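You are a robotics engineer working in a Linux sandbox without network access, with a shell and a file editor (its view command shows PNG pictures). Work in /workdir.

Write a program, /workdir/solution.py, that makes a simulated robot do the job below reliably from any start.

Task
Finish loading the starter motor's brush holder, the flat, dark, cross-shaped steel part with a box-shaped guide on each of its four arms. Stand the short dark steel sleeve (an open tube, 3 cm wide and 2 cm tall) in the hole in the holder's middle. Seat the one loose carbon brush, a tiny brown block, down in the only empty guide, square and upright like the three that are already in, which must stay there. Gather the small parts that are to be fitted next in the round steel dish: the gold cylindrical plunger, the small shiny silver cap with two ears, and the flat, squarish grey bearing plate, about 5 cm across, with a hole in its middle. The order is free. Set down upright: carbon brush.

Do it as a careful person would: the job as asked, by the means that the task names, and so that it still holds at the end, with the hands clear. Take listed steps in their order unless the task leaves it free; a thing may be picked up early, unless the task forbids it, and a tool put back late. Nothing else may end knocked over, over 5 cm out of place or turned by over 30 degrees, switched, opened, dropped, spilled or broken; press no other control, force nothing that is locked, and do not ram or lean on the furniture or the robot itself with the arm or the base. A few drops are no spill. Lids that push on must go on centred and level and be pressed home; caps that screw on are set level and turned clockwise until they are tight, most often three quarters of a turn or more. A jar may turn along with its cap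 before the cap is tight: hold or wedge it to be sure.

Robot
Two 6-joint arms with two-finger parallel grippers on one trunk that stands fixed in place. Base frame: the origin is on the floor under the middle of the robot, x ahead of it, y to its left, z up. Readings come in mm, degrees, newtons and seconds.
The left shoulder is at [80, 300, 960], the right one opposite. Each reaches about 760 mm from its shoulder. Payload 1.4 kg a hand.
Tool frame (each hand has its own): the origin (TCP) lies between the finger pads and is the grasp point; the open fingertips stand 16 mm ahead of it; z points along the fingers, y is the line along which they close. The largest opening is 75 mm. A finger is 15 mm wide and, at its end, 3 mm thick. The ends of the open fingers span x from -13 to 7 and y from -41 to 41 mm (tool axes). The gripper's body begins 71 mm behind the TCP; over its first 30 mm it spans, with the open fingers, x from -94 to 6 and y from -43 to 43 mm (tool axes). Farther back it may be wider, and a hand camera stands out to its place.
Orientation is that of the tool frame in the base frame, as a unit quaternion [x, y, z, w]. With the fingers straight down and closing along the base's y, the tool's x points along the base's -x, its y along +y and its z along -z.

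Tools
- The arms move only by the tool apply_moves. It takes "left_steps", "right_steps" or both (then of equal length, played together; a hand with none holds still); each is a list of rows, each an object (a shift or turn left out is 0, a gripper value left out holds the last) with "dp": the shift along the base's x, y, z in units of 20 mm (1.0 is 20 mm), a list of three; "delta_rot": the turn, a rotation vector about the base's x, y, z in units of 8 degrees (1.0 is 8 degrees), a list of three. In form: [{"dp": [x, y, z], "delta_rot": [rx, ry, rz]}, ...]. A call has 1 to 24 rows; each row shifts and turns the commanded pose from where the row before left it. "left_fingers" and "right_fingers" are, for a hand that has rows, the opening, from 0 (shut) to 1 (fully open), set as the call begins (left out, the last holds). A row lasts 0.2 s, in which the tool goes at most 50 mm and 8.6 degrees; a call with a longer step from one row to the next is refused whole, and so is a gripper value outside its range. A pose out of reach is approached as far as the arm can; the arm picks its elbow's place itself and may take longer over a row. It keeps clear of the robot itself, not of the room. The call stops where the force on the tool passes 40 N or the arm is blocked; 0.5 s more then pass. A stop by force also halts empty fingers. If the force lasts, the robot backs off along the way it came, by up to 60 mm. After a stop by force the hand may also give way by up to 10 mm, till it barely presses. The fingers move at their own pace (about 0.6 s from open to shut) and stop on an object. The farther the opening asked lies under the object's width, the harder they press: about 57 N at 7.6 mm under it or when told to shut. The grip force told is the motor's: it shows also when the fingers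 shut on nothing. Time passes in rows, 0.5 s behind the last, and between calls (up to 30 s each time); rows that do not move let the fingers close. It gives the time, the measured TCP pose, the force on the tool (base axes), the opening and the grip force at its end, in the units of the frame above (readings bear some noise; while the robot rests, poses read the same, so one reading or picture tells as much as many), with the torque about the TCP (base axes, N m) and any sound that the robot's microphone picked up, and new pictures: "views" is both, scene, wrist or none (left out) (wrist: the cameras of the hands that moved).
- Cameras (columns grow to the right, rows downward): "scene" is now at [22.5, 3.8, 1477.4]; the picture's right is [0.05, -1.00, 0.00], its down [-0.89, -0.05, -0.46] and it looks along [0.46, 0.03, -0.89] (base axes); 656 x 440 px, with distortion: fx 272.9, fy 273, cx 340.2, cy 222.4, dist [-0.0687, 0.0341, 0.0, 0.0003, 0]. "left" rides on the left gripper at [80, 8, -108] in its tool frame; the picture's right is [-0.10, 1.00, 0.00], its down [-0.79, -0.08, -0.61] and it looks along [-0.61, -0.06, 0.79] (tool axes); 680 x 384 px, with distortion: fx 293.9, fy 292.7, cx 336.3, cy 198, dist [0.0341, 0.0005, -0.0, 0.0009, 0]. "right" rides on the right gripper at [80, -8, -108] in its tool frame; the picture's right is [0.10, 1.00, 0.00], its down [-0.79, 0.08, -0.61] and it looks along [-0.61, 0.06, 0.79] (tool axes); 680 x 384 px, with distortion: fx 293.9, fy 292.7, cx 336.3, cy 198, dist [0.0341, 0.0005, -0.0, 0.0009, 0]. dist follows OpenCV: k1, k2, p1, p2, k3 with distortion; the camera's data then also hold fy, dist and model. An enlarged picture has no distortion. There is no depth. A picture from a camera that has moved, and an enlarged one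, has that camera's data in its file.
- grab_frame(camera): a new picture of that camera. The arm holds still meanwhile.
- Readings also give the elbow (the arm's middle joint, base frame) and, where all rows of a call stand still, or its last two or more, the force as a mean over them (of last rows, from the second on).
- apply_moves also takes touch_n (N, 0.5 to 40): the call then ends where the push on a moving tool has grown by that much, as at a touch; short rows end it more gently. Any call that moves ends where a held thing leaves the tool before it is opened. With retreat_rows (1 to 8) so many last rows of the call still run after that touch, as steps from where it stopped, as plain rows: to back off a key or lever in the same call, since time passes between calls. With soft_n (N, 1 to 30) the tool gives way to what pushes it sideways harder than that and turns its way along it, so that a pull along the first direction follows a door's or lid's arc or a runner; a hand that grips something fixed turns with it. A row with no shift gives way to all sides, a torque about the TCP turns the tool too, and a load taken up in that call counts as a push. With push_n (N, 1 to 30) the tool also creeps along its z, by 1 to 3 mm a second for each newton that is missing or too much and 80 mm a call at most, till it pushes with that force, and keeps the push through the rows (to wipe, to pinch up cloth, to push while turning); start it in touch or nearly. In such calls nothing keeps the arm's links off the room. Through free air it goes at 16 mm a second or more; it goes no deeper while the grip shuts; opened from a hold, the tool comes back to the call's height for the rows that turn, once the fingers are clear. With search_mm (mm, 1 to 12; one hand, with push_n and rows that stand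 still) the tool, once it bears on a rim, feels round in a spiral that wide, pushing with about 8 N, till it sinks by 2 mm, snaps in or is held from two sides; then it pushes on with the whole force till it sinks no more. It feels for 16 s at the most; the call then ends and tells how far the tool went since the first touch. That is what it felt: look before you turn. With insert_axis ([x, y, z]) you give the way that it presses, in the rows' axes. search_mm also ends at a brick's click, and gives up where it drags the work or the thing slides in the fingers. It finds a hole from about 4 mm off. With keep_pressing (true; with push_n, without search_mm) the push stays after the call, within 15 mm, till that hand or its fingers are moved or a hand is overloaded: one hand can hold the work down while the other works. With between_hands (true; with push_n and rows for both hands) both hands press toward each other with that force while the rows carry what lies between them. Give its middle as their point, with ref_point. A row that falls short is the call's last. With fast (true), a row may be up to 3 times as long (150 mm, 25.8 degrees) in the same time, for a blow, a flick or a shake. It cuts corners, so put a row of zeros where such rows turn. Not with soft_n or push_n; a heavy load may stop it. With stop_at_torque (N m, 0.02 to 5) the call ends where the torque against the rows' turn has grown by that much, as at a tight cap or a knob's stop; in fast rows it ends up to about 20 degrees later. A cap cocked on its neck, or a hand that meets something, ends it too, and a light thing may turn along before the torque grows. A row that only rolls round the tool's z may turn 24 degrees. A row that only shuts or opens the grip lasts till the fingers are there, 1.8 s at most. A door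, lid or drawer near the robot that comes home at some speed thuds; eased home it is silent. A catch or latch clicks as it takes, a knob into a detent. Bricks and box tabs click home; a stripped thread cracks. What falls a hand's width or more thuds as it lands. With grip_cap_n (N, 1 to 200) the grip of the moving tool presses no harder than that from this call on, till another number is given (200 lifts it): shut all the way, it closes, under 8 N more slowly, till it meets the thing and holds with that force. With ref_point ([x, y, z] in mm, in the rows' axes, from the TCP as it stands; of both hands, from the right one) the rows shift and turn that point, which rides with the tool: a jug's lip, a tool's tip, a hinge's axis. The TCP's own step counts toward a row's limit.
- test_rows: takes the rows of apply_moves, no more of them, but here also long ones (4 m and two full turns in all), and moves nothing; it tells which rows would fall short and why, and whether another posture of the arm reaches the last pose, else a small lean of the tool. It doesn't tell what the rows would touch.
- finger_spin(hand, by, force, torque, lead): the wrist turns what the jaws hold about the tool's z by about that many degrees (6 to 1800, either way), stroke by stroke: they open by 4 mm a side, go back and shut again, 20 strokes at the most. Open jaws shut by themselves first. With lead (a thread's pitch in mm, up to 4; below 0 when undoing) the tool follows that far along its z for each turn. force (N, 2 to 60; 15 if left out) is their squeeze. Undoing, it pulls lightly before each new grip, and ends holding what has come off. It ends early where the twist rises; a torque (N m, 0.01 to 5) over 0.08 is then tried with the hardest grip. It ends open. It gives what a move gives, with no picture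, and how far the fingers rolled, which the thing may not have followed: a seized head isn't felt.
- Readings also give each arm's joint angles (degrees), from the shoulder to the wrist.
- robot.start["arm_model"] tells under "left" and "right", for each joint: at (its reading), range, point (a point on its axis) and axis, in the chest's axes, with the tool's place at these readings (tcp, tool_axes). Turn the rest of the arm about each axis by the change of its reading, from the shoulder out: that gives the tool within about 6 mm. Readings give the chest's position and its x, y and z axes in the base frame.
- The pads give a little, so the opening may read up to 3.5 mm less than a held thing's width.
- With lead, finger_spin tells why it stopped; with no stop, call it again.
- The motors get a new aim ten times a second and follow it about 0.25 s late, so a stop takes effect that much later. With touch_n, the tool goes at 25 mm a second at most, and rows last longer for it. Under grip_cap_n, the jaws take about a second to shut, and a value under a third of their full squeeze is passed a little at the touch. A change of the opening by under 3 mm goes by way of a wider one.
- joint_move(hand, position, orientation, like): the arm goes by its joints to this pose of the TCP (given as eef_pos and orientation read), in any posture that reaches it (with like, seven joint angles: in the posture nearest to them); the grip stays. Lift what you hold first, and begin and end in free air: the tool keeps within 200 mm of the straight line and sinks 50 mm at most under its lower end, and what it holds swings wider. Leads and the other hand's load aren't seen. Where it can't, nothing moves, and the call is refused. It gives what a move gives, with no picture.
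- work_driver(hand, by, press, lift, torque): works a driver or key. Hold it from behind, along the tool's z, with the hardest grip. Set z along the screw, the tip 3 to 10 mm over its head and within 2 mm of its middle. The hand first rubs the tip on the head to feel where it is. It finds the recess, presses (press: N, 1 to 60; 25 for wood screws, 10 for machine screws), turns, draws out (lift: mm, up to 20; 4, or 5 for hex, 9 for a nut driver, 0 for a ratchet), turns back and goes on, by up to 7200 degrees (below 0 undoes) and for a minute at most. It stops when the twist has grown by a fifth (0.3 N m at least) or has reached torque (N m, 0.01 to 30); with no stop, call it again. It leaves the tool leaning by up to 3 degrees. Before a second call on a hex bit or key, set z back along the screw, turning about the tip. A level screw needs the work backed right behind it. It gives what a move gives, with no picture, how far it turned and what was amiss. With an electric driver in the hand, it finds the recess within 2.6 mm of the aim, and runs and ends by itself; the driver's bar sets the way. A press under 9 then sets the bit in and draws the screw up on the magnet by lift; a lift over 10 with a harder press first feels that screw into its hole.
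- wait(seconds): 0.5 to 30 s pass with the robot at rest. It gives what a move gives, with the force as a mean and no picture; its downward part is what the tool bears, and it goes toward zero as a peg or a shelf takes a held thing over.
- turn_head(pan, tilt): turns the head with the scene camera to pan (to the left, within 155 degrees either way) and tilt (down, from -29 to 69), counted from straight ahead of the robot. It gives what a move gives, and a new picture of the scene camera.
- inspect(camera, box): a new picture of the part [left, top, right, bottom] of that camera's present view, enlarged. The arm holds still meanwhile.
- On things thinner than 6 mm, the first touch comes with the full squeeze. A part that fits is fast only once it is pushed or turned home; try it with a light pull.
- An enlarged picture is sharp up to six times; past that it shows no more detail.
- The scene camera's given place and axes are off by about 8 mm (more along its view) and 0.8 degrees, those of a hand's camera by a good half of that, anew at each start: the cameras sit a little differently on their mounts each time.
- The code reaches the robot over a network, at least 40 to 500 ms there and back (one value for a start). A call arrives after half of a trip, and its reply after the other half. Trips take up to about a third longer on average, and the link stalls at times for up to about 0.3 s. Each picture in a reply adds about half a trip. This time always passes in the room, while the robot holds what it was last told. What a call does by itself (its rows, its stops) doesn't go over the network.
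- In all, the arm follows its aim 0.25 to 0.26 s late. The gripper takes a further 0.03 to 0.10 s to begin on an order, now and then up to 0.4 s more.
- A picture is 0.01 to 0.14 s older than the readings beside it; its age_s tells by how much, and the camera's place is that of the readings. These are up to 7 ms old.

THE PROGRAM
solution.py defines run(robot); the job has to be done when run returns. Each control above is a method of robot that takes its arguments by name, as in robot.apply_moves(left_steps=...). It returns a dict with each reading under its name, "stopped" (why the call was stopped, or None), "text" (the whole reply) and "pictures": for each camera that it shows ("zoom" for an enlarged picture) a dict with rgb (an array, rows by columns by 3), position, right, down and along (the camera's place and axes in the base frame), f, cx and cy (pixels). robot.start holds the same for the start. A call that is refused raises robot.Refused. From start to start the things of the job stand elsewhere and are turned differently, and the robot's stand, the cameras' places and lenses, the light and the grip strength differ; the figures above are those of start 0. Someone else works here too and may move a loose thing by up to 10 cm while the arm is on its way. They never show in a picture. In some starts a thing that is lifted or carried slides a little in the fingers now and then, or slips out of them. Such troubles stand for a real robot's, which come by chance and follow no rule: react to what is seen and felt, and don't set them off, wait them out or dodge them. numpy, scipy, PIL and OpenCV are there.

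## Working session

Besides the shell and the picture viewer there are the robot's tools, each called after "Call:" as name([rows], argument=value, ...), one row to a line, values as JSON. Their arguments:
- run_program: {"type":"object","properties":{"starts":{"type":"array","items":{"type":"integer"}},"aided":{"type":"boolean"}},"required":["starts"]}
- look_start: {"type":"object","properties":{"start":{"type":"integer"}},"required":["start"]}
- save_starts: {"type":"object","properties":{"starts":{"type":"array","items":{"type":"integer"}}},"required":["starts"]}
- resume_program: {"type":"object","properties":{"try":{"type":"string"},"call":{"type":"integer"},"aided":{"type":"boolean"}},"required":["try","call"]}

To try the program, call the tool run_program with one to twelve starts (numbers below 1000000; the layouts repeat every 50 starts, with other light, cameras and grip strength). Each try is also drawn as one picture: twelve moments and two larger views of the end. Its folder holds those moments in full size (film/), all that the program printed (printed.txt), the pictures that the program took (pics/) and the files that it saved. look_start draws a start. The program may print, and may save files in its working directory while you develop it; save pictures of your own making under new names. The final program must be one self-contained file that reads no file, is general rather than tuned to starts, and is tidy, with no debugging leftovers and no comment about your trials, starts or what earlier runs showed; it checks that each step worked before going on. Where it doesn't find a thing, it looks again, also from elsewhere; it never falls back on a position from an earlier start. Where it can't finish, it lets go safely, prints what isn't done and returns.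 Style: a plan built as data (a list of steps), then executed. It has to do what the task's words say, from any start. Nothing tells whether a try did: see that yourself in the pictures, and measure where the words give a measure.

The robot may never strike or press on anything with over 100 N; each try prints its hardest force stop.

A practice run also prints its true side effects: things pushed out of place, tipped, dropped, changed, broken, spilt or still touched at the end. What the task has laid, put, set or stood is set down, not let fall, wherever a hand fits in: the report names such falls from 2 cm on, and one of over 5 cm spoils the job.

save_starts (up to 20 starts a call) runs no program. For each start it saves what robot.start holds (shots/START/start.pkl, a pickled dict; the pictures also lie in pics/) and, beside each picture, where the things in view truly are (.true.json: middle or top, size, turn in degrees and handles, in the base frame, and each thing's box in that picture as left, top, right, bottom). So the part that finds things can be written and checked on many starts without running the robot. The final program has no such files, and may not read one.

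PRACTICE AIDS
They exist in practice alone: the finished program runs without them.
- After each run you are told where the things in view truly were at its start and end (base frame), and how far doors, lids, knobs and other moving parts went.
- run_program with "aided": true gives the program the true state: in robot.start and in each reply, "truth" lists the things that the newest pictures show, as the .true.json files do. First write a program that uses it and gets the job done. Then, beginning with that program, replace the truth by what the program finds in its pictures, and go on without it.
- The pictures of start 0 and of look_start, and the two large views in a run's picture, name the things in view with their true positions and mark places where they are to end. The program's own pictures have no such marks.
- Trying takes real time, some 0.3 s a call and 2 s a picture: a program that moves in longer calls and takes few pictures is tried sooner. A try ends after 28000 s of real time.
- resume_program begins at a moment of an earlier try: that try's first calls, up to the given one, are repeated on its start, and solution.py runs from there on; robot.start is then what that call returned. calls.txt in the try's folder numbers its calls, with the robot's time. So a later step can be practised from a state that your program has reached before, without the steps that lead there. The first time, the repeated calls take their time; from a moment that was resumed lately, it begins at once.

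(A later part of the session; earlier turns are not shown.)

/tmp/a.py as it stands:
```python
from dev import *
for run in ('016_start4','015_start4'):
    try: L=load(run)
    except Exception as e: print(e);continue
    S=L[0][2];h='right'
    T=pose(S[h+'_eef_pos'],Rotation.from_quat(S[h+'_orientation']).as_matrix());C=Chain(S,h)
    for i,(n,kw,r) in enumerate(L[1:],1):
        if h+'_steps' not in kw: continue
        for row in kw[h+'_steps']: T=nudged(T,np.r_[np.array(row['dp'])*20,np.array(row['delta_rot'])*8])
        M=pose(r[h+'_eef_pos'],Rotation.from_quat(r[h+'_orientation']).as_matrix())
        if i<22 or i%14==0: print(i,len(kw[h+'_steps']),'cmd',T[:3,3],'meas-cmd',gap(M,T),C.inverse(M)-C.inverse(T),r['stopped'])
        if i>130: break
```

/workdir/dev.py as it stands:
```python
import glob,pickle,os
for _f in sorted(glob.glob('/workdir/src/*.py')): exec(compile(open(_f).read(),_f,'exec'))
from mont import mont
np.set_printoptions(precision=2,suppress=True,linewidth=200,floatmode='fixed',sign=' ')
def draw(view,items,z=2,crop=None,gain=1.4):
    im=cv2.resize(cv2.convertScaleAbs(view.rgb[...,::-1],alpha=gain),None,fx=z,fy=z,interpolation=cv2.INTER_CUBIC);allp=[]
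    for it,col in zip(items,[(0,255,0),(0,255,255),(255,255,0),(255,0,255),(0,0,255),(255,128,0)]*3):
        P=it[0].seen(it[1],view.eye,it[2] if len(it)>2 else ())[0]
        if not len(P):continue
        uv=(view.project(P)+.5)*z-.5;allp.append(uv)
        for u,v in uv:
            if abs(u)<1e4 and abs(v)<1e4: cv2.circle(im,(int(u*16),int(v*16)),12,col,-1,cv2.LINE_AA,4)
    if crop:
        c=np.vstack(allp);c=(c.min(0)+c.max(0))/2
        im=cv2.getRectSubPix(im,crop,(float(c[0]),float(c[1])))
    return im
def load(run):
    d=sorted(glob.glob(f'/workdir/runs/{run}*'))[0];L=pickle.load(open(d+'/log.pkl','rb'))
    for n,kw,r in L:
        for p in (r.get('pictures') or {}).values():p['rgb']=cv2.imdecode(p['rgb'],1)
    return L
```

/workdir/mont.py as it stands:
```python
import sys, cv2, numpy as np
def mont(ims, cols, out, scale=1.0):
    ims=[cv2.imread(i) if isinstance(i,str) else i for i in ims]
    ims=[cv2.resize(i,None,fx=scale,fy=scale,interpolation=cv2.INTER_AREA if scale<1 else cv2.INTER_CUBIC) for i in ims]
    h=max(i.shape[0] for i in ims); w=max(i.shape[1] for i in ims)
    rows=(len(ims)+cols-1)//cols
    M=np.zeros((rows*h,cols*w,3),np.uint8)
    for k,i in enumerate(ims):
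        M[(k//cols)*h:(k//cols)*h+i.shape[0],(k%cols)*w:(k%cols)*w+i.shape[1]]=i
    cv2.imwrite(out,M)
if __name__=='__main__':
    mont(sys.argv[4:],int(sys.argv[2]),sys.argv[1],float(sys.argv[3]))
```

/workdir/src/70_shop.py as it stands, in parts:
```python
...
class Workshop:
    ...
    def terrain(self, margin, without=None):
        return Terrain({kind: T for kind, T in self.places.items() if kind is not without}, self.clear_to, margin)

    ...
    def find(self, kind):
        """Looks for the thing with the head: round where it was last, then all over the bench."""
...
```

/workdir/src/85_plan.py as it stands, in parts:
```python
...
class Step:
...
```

```bash
cd /workdir && echo $PYTHONPATH; sed -i 's/015_start4/015_start14/' /tmp/a.py; PYTHONPATH=.:$PYTHONPATH python /tmp/a.py
```

```text
2 24 cmd [ 469.99 -169.98  895.01] meas-cmd [ 0.81 -0.92 -0.41 -0.27 -0.46  0.13] [-0.05 -0.08  0.10 -0.37  0.27 -0.21] None
3 6 cmd [ 469.99 -169.98  895.01] meas-cmd [-0.19 -0.32 -0.91 -0.11  0.10 -0.06] [-0.01  0.05  0.08 -0.06  0.11  0.05] None
4 15 cmd [ 469.19 -169.08  865.41] meas-cmd [-0.49 -0.82 -0.51 -0.11  0.10 -0.06] [-0.08 -0.03  0.12  0.02  0.11 -0.03] None
5 21 cmd [ 470.49 -169.18  865.51] meas-cmd [-1.89 -1.12 -0.51 -0.11  0.45 -0.13] [-0.12 -0.11  0.25  0.31  0.10  0.01] None
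6 19 cmd [ 470.49 -169.18  865.51] meas-cmd [-2.49 -1.62 -1.01  0.04  0.45 -0.13] [-0.23 -0.13  0.50  0.14 -0.05 -0.12] None
7 18 cmd [ 470.49 -169.18  865.51] meas-cmd [-1.69 -1.42 -0.41 -0.11  0.29 -0.17] [-0.16 -0.20  0.38  0.11  0.11  0.01] None
8 18 cmd [ 470.49 -169.18  865.51] meas-cmd [-0.79 -0.52 -0.01 -0.04  0.06 -0.24] [-0.06 -0.25  0.41 -0.20  0.04  0.21] None
9 16 cmd [ 470.49 -169.18  865.51] meas-cmd [-0.59 -0.52 -0.11 -0.11  0.10 -0.06] [-0.04 -0.09  0.13  0.05  0.11  0.02] None
10 22 cmd [ 470.49 -169.18  865.51] meas-cmd [-3.19 -0.32 -0.41 -0.04  0.37 -0.15] [-0.03 -0.44  0.83 -0.09  0.03  0.15] None
11 16 cmd [ 470.49 -169.18  865.51] meas-cmd [-2.69 -1.62 -1.81  0.06  0.63 -0.17] [-0.24  0.01  0.47  0.19 -0.08 -0.08] None
12 21 cmd [ 470.49 -169.18  865.51] meas-cmd [-2.79 -0.62 -1.01  0.06  0.39  0.10] [-0.10 -0.11  0.48  0.14 -0.07 -0.23] None
13 19 cmd [ 470.49 -169.18  865.51] meas-cmd [-3.89  0.28 -0.91 -0.04  0.33  0.00] [ 0.06 -0.48  1.02 -0.25  0.03  0.06] None
14 20 cmd [ 470.49 -169.18  865.51] meas-cmd [-2.09 -0.22  0.29  0.14  0.20 -0.12] [-0.07 -0.34  0.59 -0.08 -0.15  0.06] None
15 18 cmd [ 470.49 -169.18  865.51] meas-cmd [-1.19 -1.62  0.99 -0.04  0.06 -0.24] [-0.21 -0.41  0.43  0.03  0.03  0.03] None
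16 16 cmd [ 470.49 -169.18  865.51] meas-cmd [-3.99 -1.22  0.99  0.06  0.27 -0.09] [-0.18 -0.73  1.02  0.03 -0.07 -0.10] None
17 22 cmd [ 470.49 -169.18  865.51] meas-cmd [-3.39 -0.52 -0.71  0.22  0.47 -0.21] [-0.13 -0.35  0.89 -0.12 -0.23  0.09] None
18 16 cmd [ 470.49 -169.18  865.51] meas-cmd [-2.69  0.28  0.99  0.22 -0.08 -0.02] [-0.02 -0.66  0.99 -0.42 -0.22  0.01] None
19 21 cmd [ 470.49 -169.18  865.51] meas-cmd [-4.29 -0.32 -1.01  0.30  0.35 -0.07] [-0.12 -0.49  1.25 -0.39 -0.31 -0.05] None
20 21 cmd [ 470.49 -169.18  865.51] meas-cmd [-2.69 -1.02 -1.41  0.06  0.12 -0.14] [-0.15 -0.37  1.02 -0.53 -0.07 -0.02] None
21 18 cmd [ 470.49 -169.18  865.51] meas-cmd [-5.09 -0.92  0.19  0.06  0.43 -0.05] [-0.13 -0.74  1.25 -0.03 -0.07 -0.09] None
28 20 cmd [ 470.49 -169.18  865.51] meas-cmd [-5.19 -0.12  0.29  0.40  0.14 -0.21] [-0.12 -1.00  1.84 -0.77 -0.40  0.12] None
42 20 cmd [ 470.49 -169.18  865.51] meas-cmd [-9.09 -0.32  0.59  0.40  0.41  0.03] [-0.14 -1.48  2.58 -0.60 -0.41 -0.19] None
56 20 cmd [ 470.49 -169.18  865.51] meas-cmd [-10.29   1.28   0.29   0.73   0.08   0.02] [-0.00 -1.86  3.48 -1.55 -0.73 -0.02] None
70 20 cmd [ 470.49 -169.18  865.51] meas-cmd [-14.89   0.48  -0.41   0.55   0.88   0.15] [-0.06 -2.11  3.98 -0.89 -0.57 -0.24] None
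84 18 cmd [ 584.19 -119.78  865.51] meas-cmd [-15.59   0.38  -5.51   0.44   0.74   0.07] [ 0.10 -5.91 13.05 -6.50 -0.51  0.08] None
98 18 cmd [ 584.19 -119.78  865.51] meas-cmd [-17.09   1.98  -5.21   0.34   0.69  -0.04] [ 0.32 -6.68 14.43 -7.36 -0.38  0.46] None
112 18 cmd [ 584.19 -119.78  865.51] meas-cmd [-18.89   1.98  -1.01   0.34   0.38  -0.13] [ 0.35 -8.02 16.08 -8.06 -0.34  0.61] None
126 18 cmd [ 584.19 -119.78  865.51] meas-cmd [-20.19   2.98  -2.81   0.19   0.17  -0.03] [ 0.51 -8.50 17.33 -9.05 -0.16  0.67] None
2 18 cmd [ 252.79 -483.05  998.94] meas-cmd [-1.99  2.85 -0.44 -0.02  0.37 -0.07] [ 0.33 -0.51  0.61  0.11  0.31  0.37] None
3 22 cmd [ 469.79 -167.32  929.00] meas-cmd [-1.79 -2.48  1.10 -0.51 -0.53  0.18] [-0.18 -0.78  0.73 -0.26  0.52 -0.42] None
4 6 cmd [ 469.79 -167.32  929.00] meas-cmd [ 0.51 -1.68  0.50 -0.24 -0.17 -0.23] [-0.16 -0.19  0.07 -0.08  0.24  0.07] None
5 13 cmd [ 468.32 -168.89  892.98] meas-cmd [ 1.08 -0.41  6.02  0.10 -0.82  0.07] [-0.08 -0.75 -0.17  0.19 -0.08 -0.18] None
6 6 cmd [ 468.32 -168.89  892.98] meas-cmd [ 0.98 -0.41  5.92  0.10 -0.82  0.07] [-0.08 -0.77 -0.13  0.16 -0.08 -0.17] None
7 6 cmd [ 468.32 -168.89  892.98] meas-cmd [ 0.68 -0.51  2.82  0.18 -0.70 -0.07] [-0.12 -0.58  0.35 -0.45 -0.16 -0.06] None
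8 20 cmd [ 471.20 -169.97  901.37] meas-cmd [-0.90 -0.03 -1.27  0.10  0.24 -0.07] [-0.03  0.05  0.27 -0.11 -0.11  0.04] None
9 6 cmd [ 471.20 -169.97  901.37] meas-cmd [-0.90 -0.33 -1.47  0.03  0.16 -0.09] [-0.05 -0.01  0.38 -0.23 -0.03  0.04] None
10 6 cmd [ 471.20 -169.97  901.37] meas-cmd [-1.00 -0.33 -1.47  0.03  0.16 -0.09] [-0.05 -0.03  0.42 -0.25 -0.03  0.04] None
11 18 cmd [ 468.32 -168.89  892.98] meas-cmd [ 0.58 -0.71  6.42  0.20 -0.88 -0.03] [-0.15 -0.97  0.13  0.02 -0.18 -0.14] None
12 6 cmd [ 468.32 -168.89  892.98] meas-cmd [ 0.48 -0.71  6.22  0.20 -0.88 -0.03] [-0.15 -0.97  0.19 -0.03 -0.18 -0.14] None
13 6 cmd [ 468.32 -168.89  892.98] meas-cmd [ 0.08 -0.31  5.42  0.10 -0.62 -0.05] [-0.07 -0.85  0.13  0.11 -0.08 -0.02] None
14 20 cmd [ 471.20 -169.97  901.37] meas-cmd [-2.20 -0.83 -1.67  0.11  0.44 -0.18] [-0.14 -0.11  0.63 -0.11 -0.11  0.04] None
15 6 cmd [ 471.20 -169.97  901.37] meas-cmd [-2.10 -0.83 -1.57  0.11  0.44 -0.18] [-0.14 -0.09  0.58 -0.07 -0.11  0.04] None
16 6 cmd [ 471.20 -169.97  901.37] meas-cmd [-2.10 -0.83 -1.57  0.11  0.44 -0.18] [-0.14 -0.09  0.58 -0.07 -0.11  0.04] None
17 18 cmd [ 468.32 -168.89  892.98] meas-cmd [ 1.38 -1.31  6.72  0.33 -0.86 -0.11] [-0.28 -0.81 -0.12  0.17 -0.31 -0.19] None
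18 6 cmd [ 468.32 -168.89  892.98] meas-cmd [ 1.38 -1.31  6.62  0.25 -0.78 -0.09] [-0.26 -0.75 -0.24  0.30 -0.24 -0.19] None
19 6 cmd [ 468.32 -168.89  892.98] meas-cmd [ 0.78 -0.91  3.32  0.20 -0.68 -0.15] [-0.18 -0.61  0.31 -0.35 -0.18 -0.04] None
20 20 cmd [ 471.20 -169.97  901.37] meas-cmd [-1.00 -0.83 -2.87  0.03  0.16 -0.09] [-0.12  0.08  0.57 -0.47 -0.03 -0.04] None
21 6 cmd [ 471.20 -169.97  901.37] meas-cmd [-1.00 -0.73 -2.87  0.03  0.16 -0.09] [-0.11  0.08  0.58 -0.48 -0.03 -0.02] None
28 6 cmd [ 471.20 -169.97  901.37] meas-cmd [-1.10 -0.43 -1.17  0.11  0.44 -0.18] [-0.09  0.08  0.20  0.10 -0.11  0.11] None
42 6 cmd [ 468.32 -168.89  892.98] meas-cmd [ 0.98  0.19  6.02  0.61 -0.62 -0.05] [-0.15 -0.61 -0.13  0.17 -0.60 -0.11] None
56 6 cmd [ 571.04 -117.40  905.22] meas-cmd [-1.14 -1.60 -1.72  0.48  0.25  0.11] [-0.28 -0.09  0.81 -0.27 -0.53 -0.42] None
70 22 cmd [ 571.44 -119.05  901.35] meas-cmd [-3.14 -0.25 -3.25  0.00  0.44  0.10] [-0.01 -0.77  2.23 -0.95 -0.05 -0.13] None
84 6 cmd [ 571.44 -119.05  901.35] meas-cmd [-3.14  0.15  1.25  0.08  0.10 -0.17] [ 0.04 -1.72  3.08 -1.42 -0.08  0.26] None
98 6 cmd [ 571.04 -117.40  905.22] meas-cmd [-2.74 -1.80 -4.32  0.32  0.66 -0.11] [-0.25 -0.59  2.28 -0.98 -0.40 -0.14] None
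```

```bash
cd /workdir
cat t18.py; for s in 13 14 16 17; do echo == $s; grep -v follow runs/014_start$s/notes.txt | grep -n -E "route|SETBACK|DONE|width" | cut -c1-170 | head -24; done
```

```text
import pickle,sys,glob,numpy as np
for d in sys.argv[1:]:
    L=pickle.load(open(f'runs/{d}/log.pkl','rb'));held={'left':None,'right':None};out=[]
    for i,(n,kw,r) in enumerate(L):
        for h in held:
            if h+'_fingers' in kw:
                held[h]=(r[h+'_gripper_width'],r[h+'_grip_force']) if r[h+'_grip_force']>3 else None
                if held[h]: out.append(f"[{i}:{held[h][0]}/{held[h][1]:.0f}N]")
            elif held[h] and h+'_grip_force' in r:
                w,f=r[h+'_gripper_width'],r[h+'_grip_force']
                if abs(w-held[h][0])>0.35 or abs(f-held[h][1])>3:
                    out.append(f"{i}:{w}/{f:.0f}{'!' if r['stopped'] else ''}");held[h]=(w,f) if not r['stopped'] else None
    print(d[4:],*out)
== 13
9: 11 route bearing plate 0.49 left lean 20 closing 82 dish [-24.00 -16.00  13.00]
17: 30 route bearing plate 0.38 left lean 20 closing 80 dish [-24.00 -16.00  13.00]
20: 35 route bearing plate 0.35 left lean 20 closing 81 dish [-24.00 -16.00  13.00]
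22: 39   width 42.4 43
24: 40 SETBACK lay the bearing plate in the dish stopped in row 6 (left hand): the held thing left the tool; the commanded pose is now the measured one
27: 45 route bearing plate 0.38 left lean 20 closing 80 dish [-24.00 -16.00  13.00]
30: 50 route bearing plate 0.35 left lean 20 closing 81 dish [-24.00 -16.00  13.00]
32: 54   width 42.5 43
35: 57 SETBACK lay the bearing plate in the dish stopped in row 2 (left hand): the held thing left the tool; the commanded pose is now the measured one
38: 62 route bearing plate 0.39 left lean 20 closing 79 dish [-24.00 -16.00  13.00]
41: 67 route bearing plate 0.35 left lean 20 closing 80 dish [-24.00 -16.00  13.00]
43: 71   width 42.2 43
46: 74 SETBACK lay the bearing plate in the dish stopped in row 14 (left hand): the held thing left the tool; the commanded pose is now the measured one
49: 80 route cap 0.99 left lean 30 closing 63 dish [ 28.00 -16.00  13.00]
52: 86 route cap 0.95 left lean 30 closing 78 dish [ 28.00 -16.00  13.00]
55: 91 route cap 0.9 left lean 30 closing 77 dish [ 28.00 -16.00  13.00]
57: 95   width 20.8 21.8
64:106 DONE lay the cap in the dish True
65:106 route plunger 0.58 left lean 20 closing 147 dish [  0.00  32.00  13.00]
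68:111 route plunger 0.33 left lean 20 closing 147 dish [  0.00  32.00  13.00]
70:115   width 18.4 18.8
77:126 DONE lay the plunger in the dish True
78:126 route carbon brush 0.95 right lean -35 closing -14 brush holder [ 26.00   0.00   3.00]
84:141 route carbon brush 0.55 right lean -35 closing -11 brush holder [ 26.00   0.00   3.00]
== 14
9: 12 route bearing plate 0.37 left lean 20 closing 91 dish [-24.00 -16.00  13.00]
15: 25 route bearing plate 0.38 left lean 20 closing 91 dish [-24.00 -16.00  13.00]
17: 29   width 48.8 48.9
20: 32 SETBACK lay the bearing plate in the dish stopped in row 13 (left hand): the held thing left the tool; the commanded pose is now the measured one
23: 38 route bearing plate 0.41 left lean 20 closing 95 dish [-24.00 -16.00  13.00]
26: 43 route bearing plate 0.38 left lean 20 closing 95 dish [-24.00 -16.00  13.00]
28: 47   width 48.5 48.9
35: 58 DONE lay the bearing plate in the dish True
36: 58 route cap 0.77 right lean 30 closing 95 dish [ 28.00 -16.00  13.00]
42: 73 route cap 0.89 right lean 37 closing 96 dish [ 28.00 -16.00  13.00]
44: 77   width 21.0 21.8
51: 88 DONE lay the cap in the dish False
52: 88 route plunger 0.76 left lean 20 closing -40 dish [  0.00  32.00  13.00]
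55: 96 route plunger 0.45 left lean 20 closing -40 dish [  0.00  32.00  13.00]
58:101   width 17.8 18.8
65:112 DONE lay the plunger in the dish True
66:112 route carbon brush 0.85 right lean 0 closing 139 brush holder [ 26.00   0.00   3.00]
69:119 route carbon brush 0.71 right lean 0 closing 140 brush holder [ 26.00   0.00   3.00]
71:123   width 10.8 11.5
98:153 DONE seat the carbon brush in the empty guide False
99:153 route sleeve 0.29 right lean -30 closing 15 brush holder [ 0.00  0.00  0.00]
102:158 route sleeve 0.19 right lean -30 closing 15 brush holder [ 0.00  0.00  0.00]
105:163   width 29.9 30.6
153:210 SETBACK stand the sleeve in the holder's middle the sleeve doesn't go in
== 16
9: 12 route bearing plate 0.4 left lean 20 closing 101 dish [-24.00 -16.00  13.00]
15: 25 route bearing plate 0.33 left lean 20 closing 101 dish [-24.00 -16.00  13.00]
18: 30   width 45.0 48.9
19: 30 SETBACK lay the bearing plate in the dish the bearing plate is not properly between the fingers
22: 36 route bearing plate 0.42 left lean 10 closing 102 dish [-24.00 -16.00  13.00]
25: 41 route bearing plate 0.39 left lean 10 closing 102 dish [-24.00 -16.00  13.00]
28: 46   width 49.3 48.9
31: 50 SETBACK lay the bearing plate in the dish stopped in row 16 (left hand): the held thing left the tool; the commanded pose is now the measured one
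== 17
9: 12 route bearing plate 0.69 left lean 20 closing 131 dish [-24.00 -16.00  13.00]
15: 25 route bearing plate 0.67 left lean 20 closing 132 dish [-24.00 -16.00  13.00]
20: 32   width 42.3 43
23: 36 SETBACK lay the bearing plate in the dish stopped in row 15 (left hand): the held thing left the tool; the commanded pose is now the measured one
27: 49 route bearing plate 1.89 left lean 30 closing 95 dish [-24.00 -16.00  13.00]
31: 57 route bearing plate 1.84 left lean 30 closing 95 dish [-24.00 -16.00  13.00]
35: 65 route bearing plate 1.81 left lean 30 closing 94 dish [-24.00 -16.00  13.00]
39: 73 route bearing plate 1.78 left lean 30 closing 94 dish [-24.00 -16.00  13.00]
43: 81 route bearing plate 1.78 left lean 30 closing 95 dish [-24.00 -16.00  13.00]
47: 89 SETBACK lay the bearing plate in the dish the bearing plate is not where it seemed to be
50: 93 route bearing plate 1.63 left lean 30 closing 94 dish [-24.00 -16.00  13.00]
54:101 route bearing plate 1.62 left lean 30 closing 94 dish [-24.00 -16.00  13.00]
58:109 route bearing plate 1.62 left lean 30 closing 95 dish [-24.00 -16.00  13.00]
62:117 route bearing plate 1.6 left lean 30 closing 94 dish [-24.00 -16.00  13.00]
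66:125 route bearing plate 1.6 left lean 30 closing 94 dish [-24.00 -16.00  13.00]
70:133 SETBACK lay the bearing plate in the dish the bearing plate is not where it seemed to be
73:137 route cap 2.82 right lean 49 closing 115 [ 568.19   50.40  800.00]
79:150 route cap 3.72 right lean 49 closing 111 [ 533.19   50.40  800.00]
81:154   width 19.9 21.8
87:164 route cap 1.24 left lean 42 closing 75 dish [ 28.00 -16.00  13.00]
90:172 route cap 1.14 left lean 42 closing 69 dish [ 28.00 -16.00  13.00]
92:176   width 20.7 21.8
99:187 DONE lay the cap in the dish False
100:187 route plunger 1.21 left lean 37 closing 9 dish [  0.00  32.00  13.00]
```

```bash
cd /workdir && grep -h -E "sight (cap|bearing plate|plunger|dish)" runs/014_start*/notes.txt | awk '{n=$3; if(n=="bearing"){s=$5}else{s=$4}; a[n]=a[n]" "s} END{for(k in a)print k":"a[k]}'; cat runs/014_start17/printed.txt | tail -20 | cut -c1-250; ls runs/014_start17 | head -70 | tr '\n' ' '
```

```text
cap: 0.51 0.5 0.61 0.66 0.64 0.34 0.28 0.59 0.6 0.52 0.37 0.49 0.16 0.27 0.37 0.2 0.35 0.19 0.61 0.29 0.42 0.17 0.39 0.52 0.51 0.43 0.47 0.19
dish: 0.44 0.59 0.69 0.56 0.63 0.72 0.57 0.57 0.48 0.68 0.51 0.5 0.36 0.7 0.46 0.2 0.47 0.61 0.46 0.7 0.72 0.44 0.37 0.68 0.43 0.7 0.44 0.48 0.47 0.6
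plunger: 0.32 0.44 0.46 0.45 0.48 0.51 0.43 0.35 0.43 0.43 0.35 0.41 0.42 0.45 0.41 0.5 0.51 0.34 0.42 0.43
bearing: 0.62 0.55 0.61 0.56 0.71 0.64 0.06 0.74 0.72 0.73 0.65 0.63 0.55 0.68 0.63 0.55 0.6 0.64 0.22 0.22 0.23 0.22 0.22 0.22 0.23 0.22 0.22 0.23 0.67 0.62 0.62 0.54 0.53 0.48 0.58 0.4
    carry.bring()
    ~~~~~~~~~~~^^
  File "solution.py", line 1373, in bring
    raise Setback(f"the {kind.name} doesn't go in")
<run_path>.Setback: the sleeve doesn't go in

During handling of the above exception, another exception occurred:

Traceback (most recent call last):
  File "solution.py", line 1494, in run
    try: _run(robot)
         ~~~~^^^^^^^
  File "solution.py", line 1451, in run
    shop.find(step.kind)
    ~~~~~~~~~^^^^^^^^^^^
  File "solution.py", line 1066, in find
    raise Setback(f"the {kind.name} is not to be seen")
<run_path>.Setback: the sleeve is not to be seen

318 calls 318 pics 138 wall 1355 cpu 92
calls.txt cp12.pkl cp137.pkl cp187.pkl cp207.pkl cp243.pkl film film.png log.pkl notes.txt o015_fingers.jpg o017_fingers.jpg o025_bearing_plate.jpg o034_held_bearing_plate.jpg o054_bearing_plate.jpg o062_bearing_plate.jpg o070_bearing_plate.jpg o078_bearing_plate.jpg o086_bearing_plate.jpg o098_bearing_plate.jpg o106_bearing_plate.jpg o114_bearing_plate.jpg o122_bearing_plate.jpg o130_bearing_plate.jpg o140_fingers.jpg o142_fingers.jpg o150_cap.jpg o156_held_cap.jpg o160_held_cap.jpg o164_cap.jpg o172_cap.jpg o178_held_cap.jpg o182_dish.jpg o183_held_cap.jpg o187_cap.jpg o192_plunger.jpg o198_held_plunger.jpg o202_dish.jpg o203_held_plunger.jpg o207_plunger.jpg o215_carbon_brush.jpg o222_held_carbon_brush.jpg o227_brush_holder.jpg o228_held_carbon_brush.jpg o231_brush_holder.jpg o232_held_carbon_brush.jpg o239_brush_holder.jpg o240_held_carbon_brush.jpg o243_carbon_brush.jpg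 o249_sleeve.jpg o255_held_sleeve.jpg o259_brush_holder.jpg o260_held_sleeve.jpg o263_brush_holder.jpg o264_held_sleeve.jpg o271_brush_holder.jpg o272_held_sleeve.jpg o275_brush_holder.jpg o276_held_sleeve.jpg o280_brush_holder.jpg o281_held_sleeve.jpg o284_brush_holder.jpg o285_held_sleeve.jpg o292_brush_holder.jpg o293_held_sleeve.jpg o296_brush_holder.jpg o297_held_sleeve.jpg o304_brush_holder.jpg o305_held_sleeve.jpg pics 
```

```bash
cd /workdir && python t18.py 014_start13 014_start14 014_start16 014_start17 014_start4 014_start9| cut -c1-600; python - <<'E'
import pickle,numpy as np
for s,calls in ((13,(40,57,74)),(14,(32,)),(16,(50,)),(17,(36,))):
    L=pickle.load(open(f'runs/014_start{s}/log.pkl','rb'))
    for c in calls:
        n,kw,r=L[c]
        print(s,c,len(kw['left_steps']),r['clock'],r['left_eef_pos'],r['left_gripper_width'],r['left_grip_force'],[ (i,L[i][2].get('clock')) for i in range(c-4,c) if 'clock' in L[i][2]], r['text'][:0], [l for l in r['text'].split('\n') if 'sound' in l or 'heard' in l])
E
```

```text
start13 [39:42.4/16N] 40:39.4/0! [54:42.5/16N] 55:43.0/0 57:39.3/0! [71:42.2/17N] 74:39.5/0! [95:20.8/16N] [115:18.4/17N] [146:11.0/26N]
start14 [29:48.8/16N] 32:45.7/0! [47:48.5/16N] 55:48.9/16 [77:21.0/16N] [101:17.8/16N] [123:10.8/17N] [163:29.9/16N]
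start16 [46:49.3/16N] 49:48.8/17 50:48.8/0!
start17 [32:42.3/16N] 36:42.6/0! [154:19.9/15N] [176:20.7/17N] [196:18.2/16N] [220:10.9/26N] [253:29.3/17N]
start4 [28:42.1/20N] [48:21.2/19N] 51:20.8/19 [69:18.1/19N] [114:10.8/24N] 115:10.9/19 [146:30.0/20N] 149:29.4/20 168:25.7/0!
start9 [30:48.7/16N] [61:20.9/17N] [83:18.0/16N] [106:10.8/24N] [137:29.5/17N]
13 40 6 104.3 [460.3, 379.5, 842.6] 39.4 0.0 [(36, 93.7), (37, 97.5), (38, 99.8), (39, 101.8)]  []
13 57 16 140.6 [463.4, 378.9, 843.7] 39.3 0.1 [(53, 135.6), (54, 137.6), (55, 139.4)]  []
13 74 16 180.2 [529.8, 167.6, 869.0] 39.5 0.1 [(70, 172.8), (71, 174.9), (72, 176.7)]  []
14 32 16 85.2 [479.4, 80.3, 867.3] 45.7 0.1 [(28, 77.7), (29, 80.1), (30, 81.8)]  []
16 50 20 149.2 [483.4, 33.4, 886.3] 48.8 0.1 [(46, 139.1), (47, 141.1), (49, 145.3)]  []
17 36 18 112.0 [569.2, 161.0, 883.6] 42.6 0.0 [(32, 102.2), (33, 104.2), (35, 108.3)]  []
```

```bash
cd /workdir && ls runs/014_start15/o06*; python mont.py v/a.png 2 0.62 runs/014_start17/o054_bearing_plate.jpg runs/014_start15/o068_dish.jpg runs/014_start17/o187_cap.jpg runs/014_start14/o088_cap.jpg; grep -h -E "load (carbon|sleeve)" runs/014_start*/notes.txt | awk '{n=$3; if(n=="carbon"){s=$5}else{s=$4}; a[n]=a[n]" "s} END{for(k in a)print k":"a[k]}' | cut -c1-900; grep -v follow runs/014_start16/notes.txt | sed -n 15,18p | cut -c1-200
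```

```text
runs/014_start15/o064_held_cap.jpg
runs/014_start15/o068_dish.jpg
carbon: 0.93 0.85 0.9 0.94 0.74 0.86 0.87 0.88 0.89 0.9 0.49 0.66 0.67 0.69 0.92 0.89 0.92 0.91 0.91 0.93 0.92 0.93 0.92 0.93 0.66 0.73 0.78 0.71 0.78 0.8 0.96 0.88 0.81 0.91 0.93 0.92 0.92 0.93 0.64 0.59 0.69 0.75 0.78 0.81 0.81 0.72 0.96 0.9 0.91 0.92 0.85 0.8 0.83 0.76
sleeve: 0.5 0.51 0.56 0.67 0.52 0.68 0.59 0.58 0.63 0.53 0.54 0.55 0.56 0.53 0.63 0.59 0.62 0.57 0.59 0.64 0.58 0.61 0.55 0.53 0.46 0.66 0.53 0.5 0.53 0.56 0.52 0.58 0.53 0.58 0.54 0.55 0.68 0.7 0.71 0.74 0.71 0.68 0.71 0.24 0.23 0.26 0.59 0.51 0.61 0.64 0.57 0.49 0.57 0.53 0.73 0.7 0.74 0.43 0.62 0.62 0.76 0.65 0.79 0.67 0.74 0.64 0.79 0.61 0.6 0.6 0.65 0.6 0.66 0.6 0.66 0.6 0.67
 25 route bearing plate 0.33 left lean 20 closing 101 dish [-24.00 -16.00  13.00]
 27   take miss [-0.69  1.21  2.08  0.09 -0.11 -0.12]
 28   take miss [ 0.00 -0.03  0.15  0.00 -0.25 -0.13]
 30   width 45.0 48.9
```

View /workdir/v/a.png

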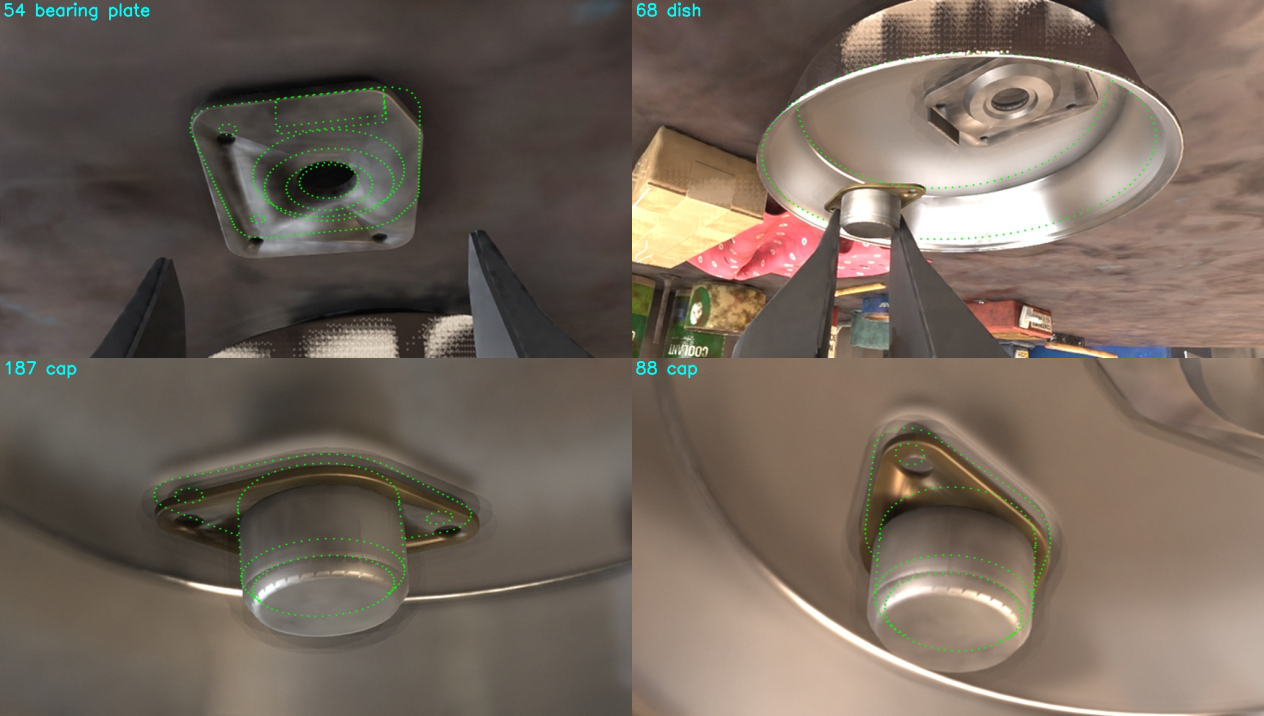

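View /workdir/start0/pics/000_scene.png

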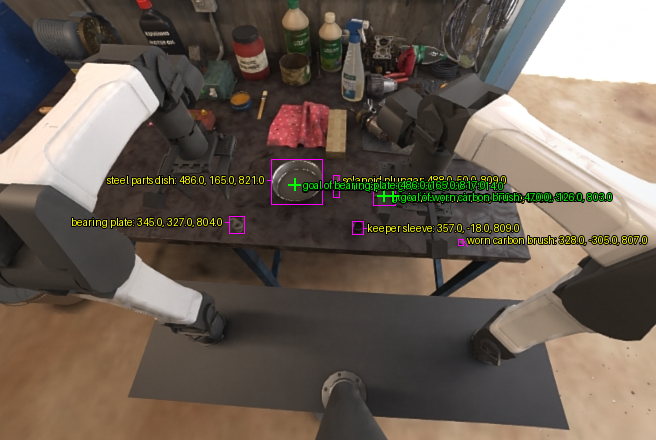

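```bash
cd /workdir
grep -h -B3 -E "sight cap 0\.(1|2)" runs/014_start1[47]/notes.txt | grep -v follow | cut -c1-220 | head; python - <<'E'
from dev import *
L=load('014_start17')
for i in (54,):
    for t in L[i][2]['truth']: print({k:v for k,v in t.items() if k not in('box',)})
E
```

```text
 85   put miss [ 4.57  5.14  6.30  0.88 -1.33  0.04]
 88   sight cap 0.16 254 [ 6.56  3.12 -0.06 -0.02 -0.01  9.06] | true-est [   6.07    0.76    1.20 -153.87]
--
161   put miss [ 0.50  0.64  1.96  0.22 -0.28 -0.11]
164   sight cap 0.2 253 [ 3.13  7.35 -0.51  0.00 -0.01  3.16] | true-est [  6.63   6.27   0.51  52.02]
--
184   put miss [ 1.32  0.06  4.08 -0.18 -0.52 -0.10]
187   sight cap 0.19 268 [ 0.91  0.09  0.10 -0.00  0.01  9.42] | true-est [  4.31   4.41   0.93  35.07]
{'name': 'keeper sleeve', 'centre': [434.0, 23.0, 809.0], 'size': [30.0, 30.0, 18.0], 'yaw': 22.0, 'tilt': 0, 'foot_top_z': [800.0, 818.0]}
{'name': 'bore of the brush holder', 'top': [570.0, -50.0, 800.0], 'size': [33.0, 33.0], 'yaw': -90.0}
{'name': 'worn carbon brush', 'centre': [450.0, -49.0, 807.0], 'size': [11.0, 12.0, 14.0], 'yaw': 150.0, 'tilt': 0, 'foot_top_z': [800.0, 814.0]}
{'name': 'right brush guide', 'top': [570.0, -76.0, 803.0], 'size': [20.0, 14.0], 'yaw': -90.0}
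{'name': 'solenoid plunger', 'centre': [451.0, 189.0, 809.0], 'size': [72.0, 19.0, 19.0], 'yaw': -82.0, 'tilt': 0, 'foot_top_z': [800.0, 819.0]}
{'name': 'dish', 'top': [643.0, 189.0, 814.0], 'size': [94.0, 94.0], 'yaw': -130.0}
{'name': 'shaft cap', 'centre': [666.0, -19.0, 807.0], 'size': [39.0, 27.0, 13.0], 'yaw': 21.0, 'tilt': 0, 'foot_top_z': [800.0, 813.0]}
{'name': 'bearing plate', 'centre': [522.0, 173.0, 802.0], 'size': [50.0, 43.0, 9.0], 'yaw': -178.0, 'tilt': 174, 'foot_top_z': [795.0, 809.0]}
{'name': 'steel parts dish', 'centre': [643.0, 189.0, 821.0], 'size': [150.0, 146.0, 42.0], 'yaw': -130.0, 'tilt': 0, 'foot_top_z': [800.0, 842.0]}
{'name': 'carbon brush', 'centre': [570.0, -24.0, 810.0], 'size': [14.0, 12.0, 14.0], 'yaw': -90.0, 'tilt': 0, 'foot_top_z': [803.0, 817.0]}
{'name': 'carbon brush', 'centre': [545.0, -50.0, 810.0], 'size': [14.0, 12.0, 14.0], 'yaw': -90.0, 'tilt': 0, 'foot_top_z': [803.0, 817.0]}
{'name': 'brush holder', 'centre': [570.0, -50.0, 806.0], 'size': [74.0, 74.0, 13.0], 'yaw': -90.0, 'tilt': 0, 'foot_top_z': [800.0, 813.0]}
{'name': 'carbon brush', 'centre': [596.0, -50.0, 810.0], 'size': [14.0, 12.0, 14.0], 'yaw': -90.0, 'tilt': 0, 'foot_top_z': [803.0, 817.0]}
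{'name': 'taped carton', 'centre': [805.0, 113.0, 818.0], 'size': [62.0, 196.0, 35.0], 'yaw': -89.0, 'tilt': 0, 'foot_top_z': [800.0, 835.0]}
{'name': 'spotted rag', 'centre': [854.0, 240.0, 807.0], 'corners': [[952.0, 152.0, 801.0], [961.0, 328.0, 801.0], [752.0, 350.0, 801.0], [753.0, 143.0, 801.0]], 'top_z': 828.0, 'own_corners': [[752.0, 350.0, 801.0], [753.0, 143.0, 801.0], [952.0, 152.0, 801.0], [961.0, 328.0, 801.0]], 'lies_open': 0.74}
{'name': 'starter armature', 'centre': [841.0, -10.0, 834.0], 'size': [240.0, 60.0, 60.0], 'yaw': -131.0, 'tilt': 0, 'foot_top_z': [804.0, 864.0]}
```

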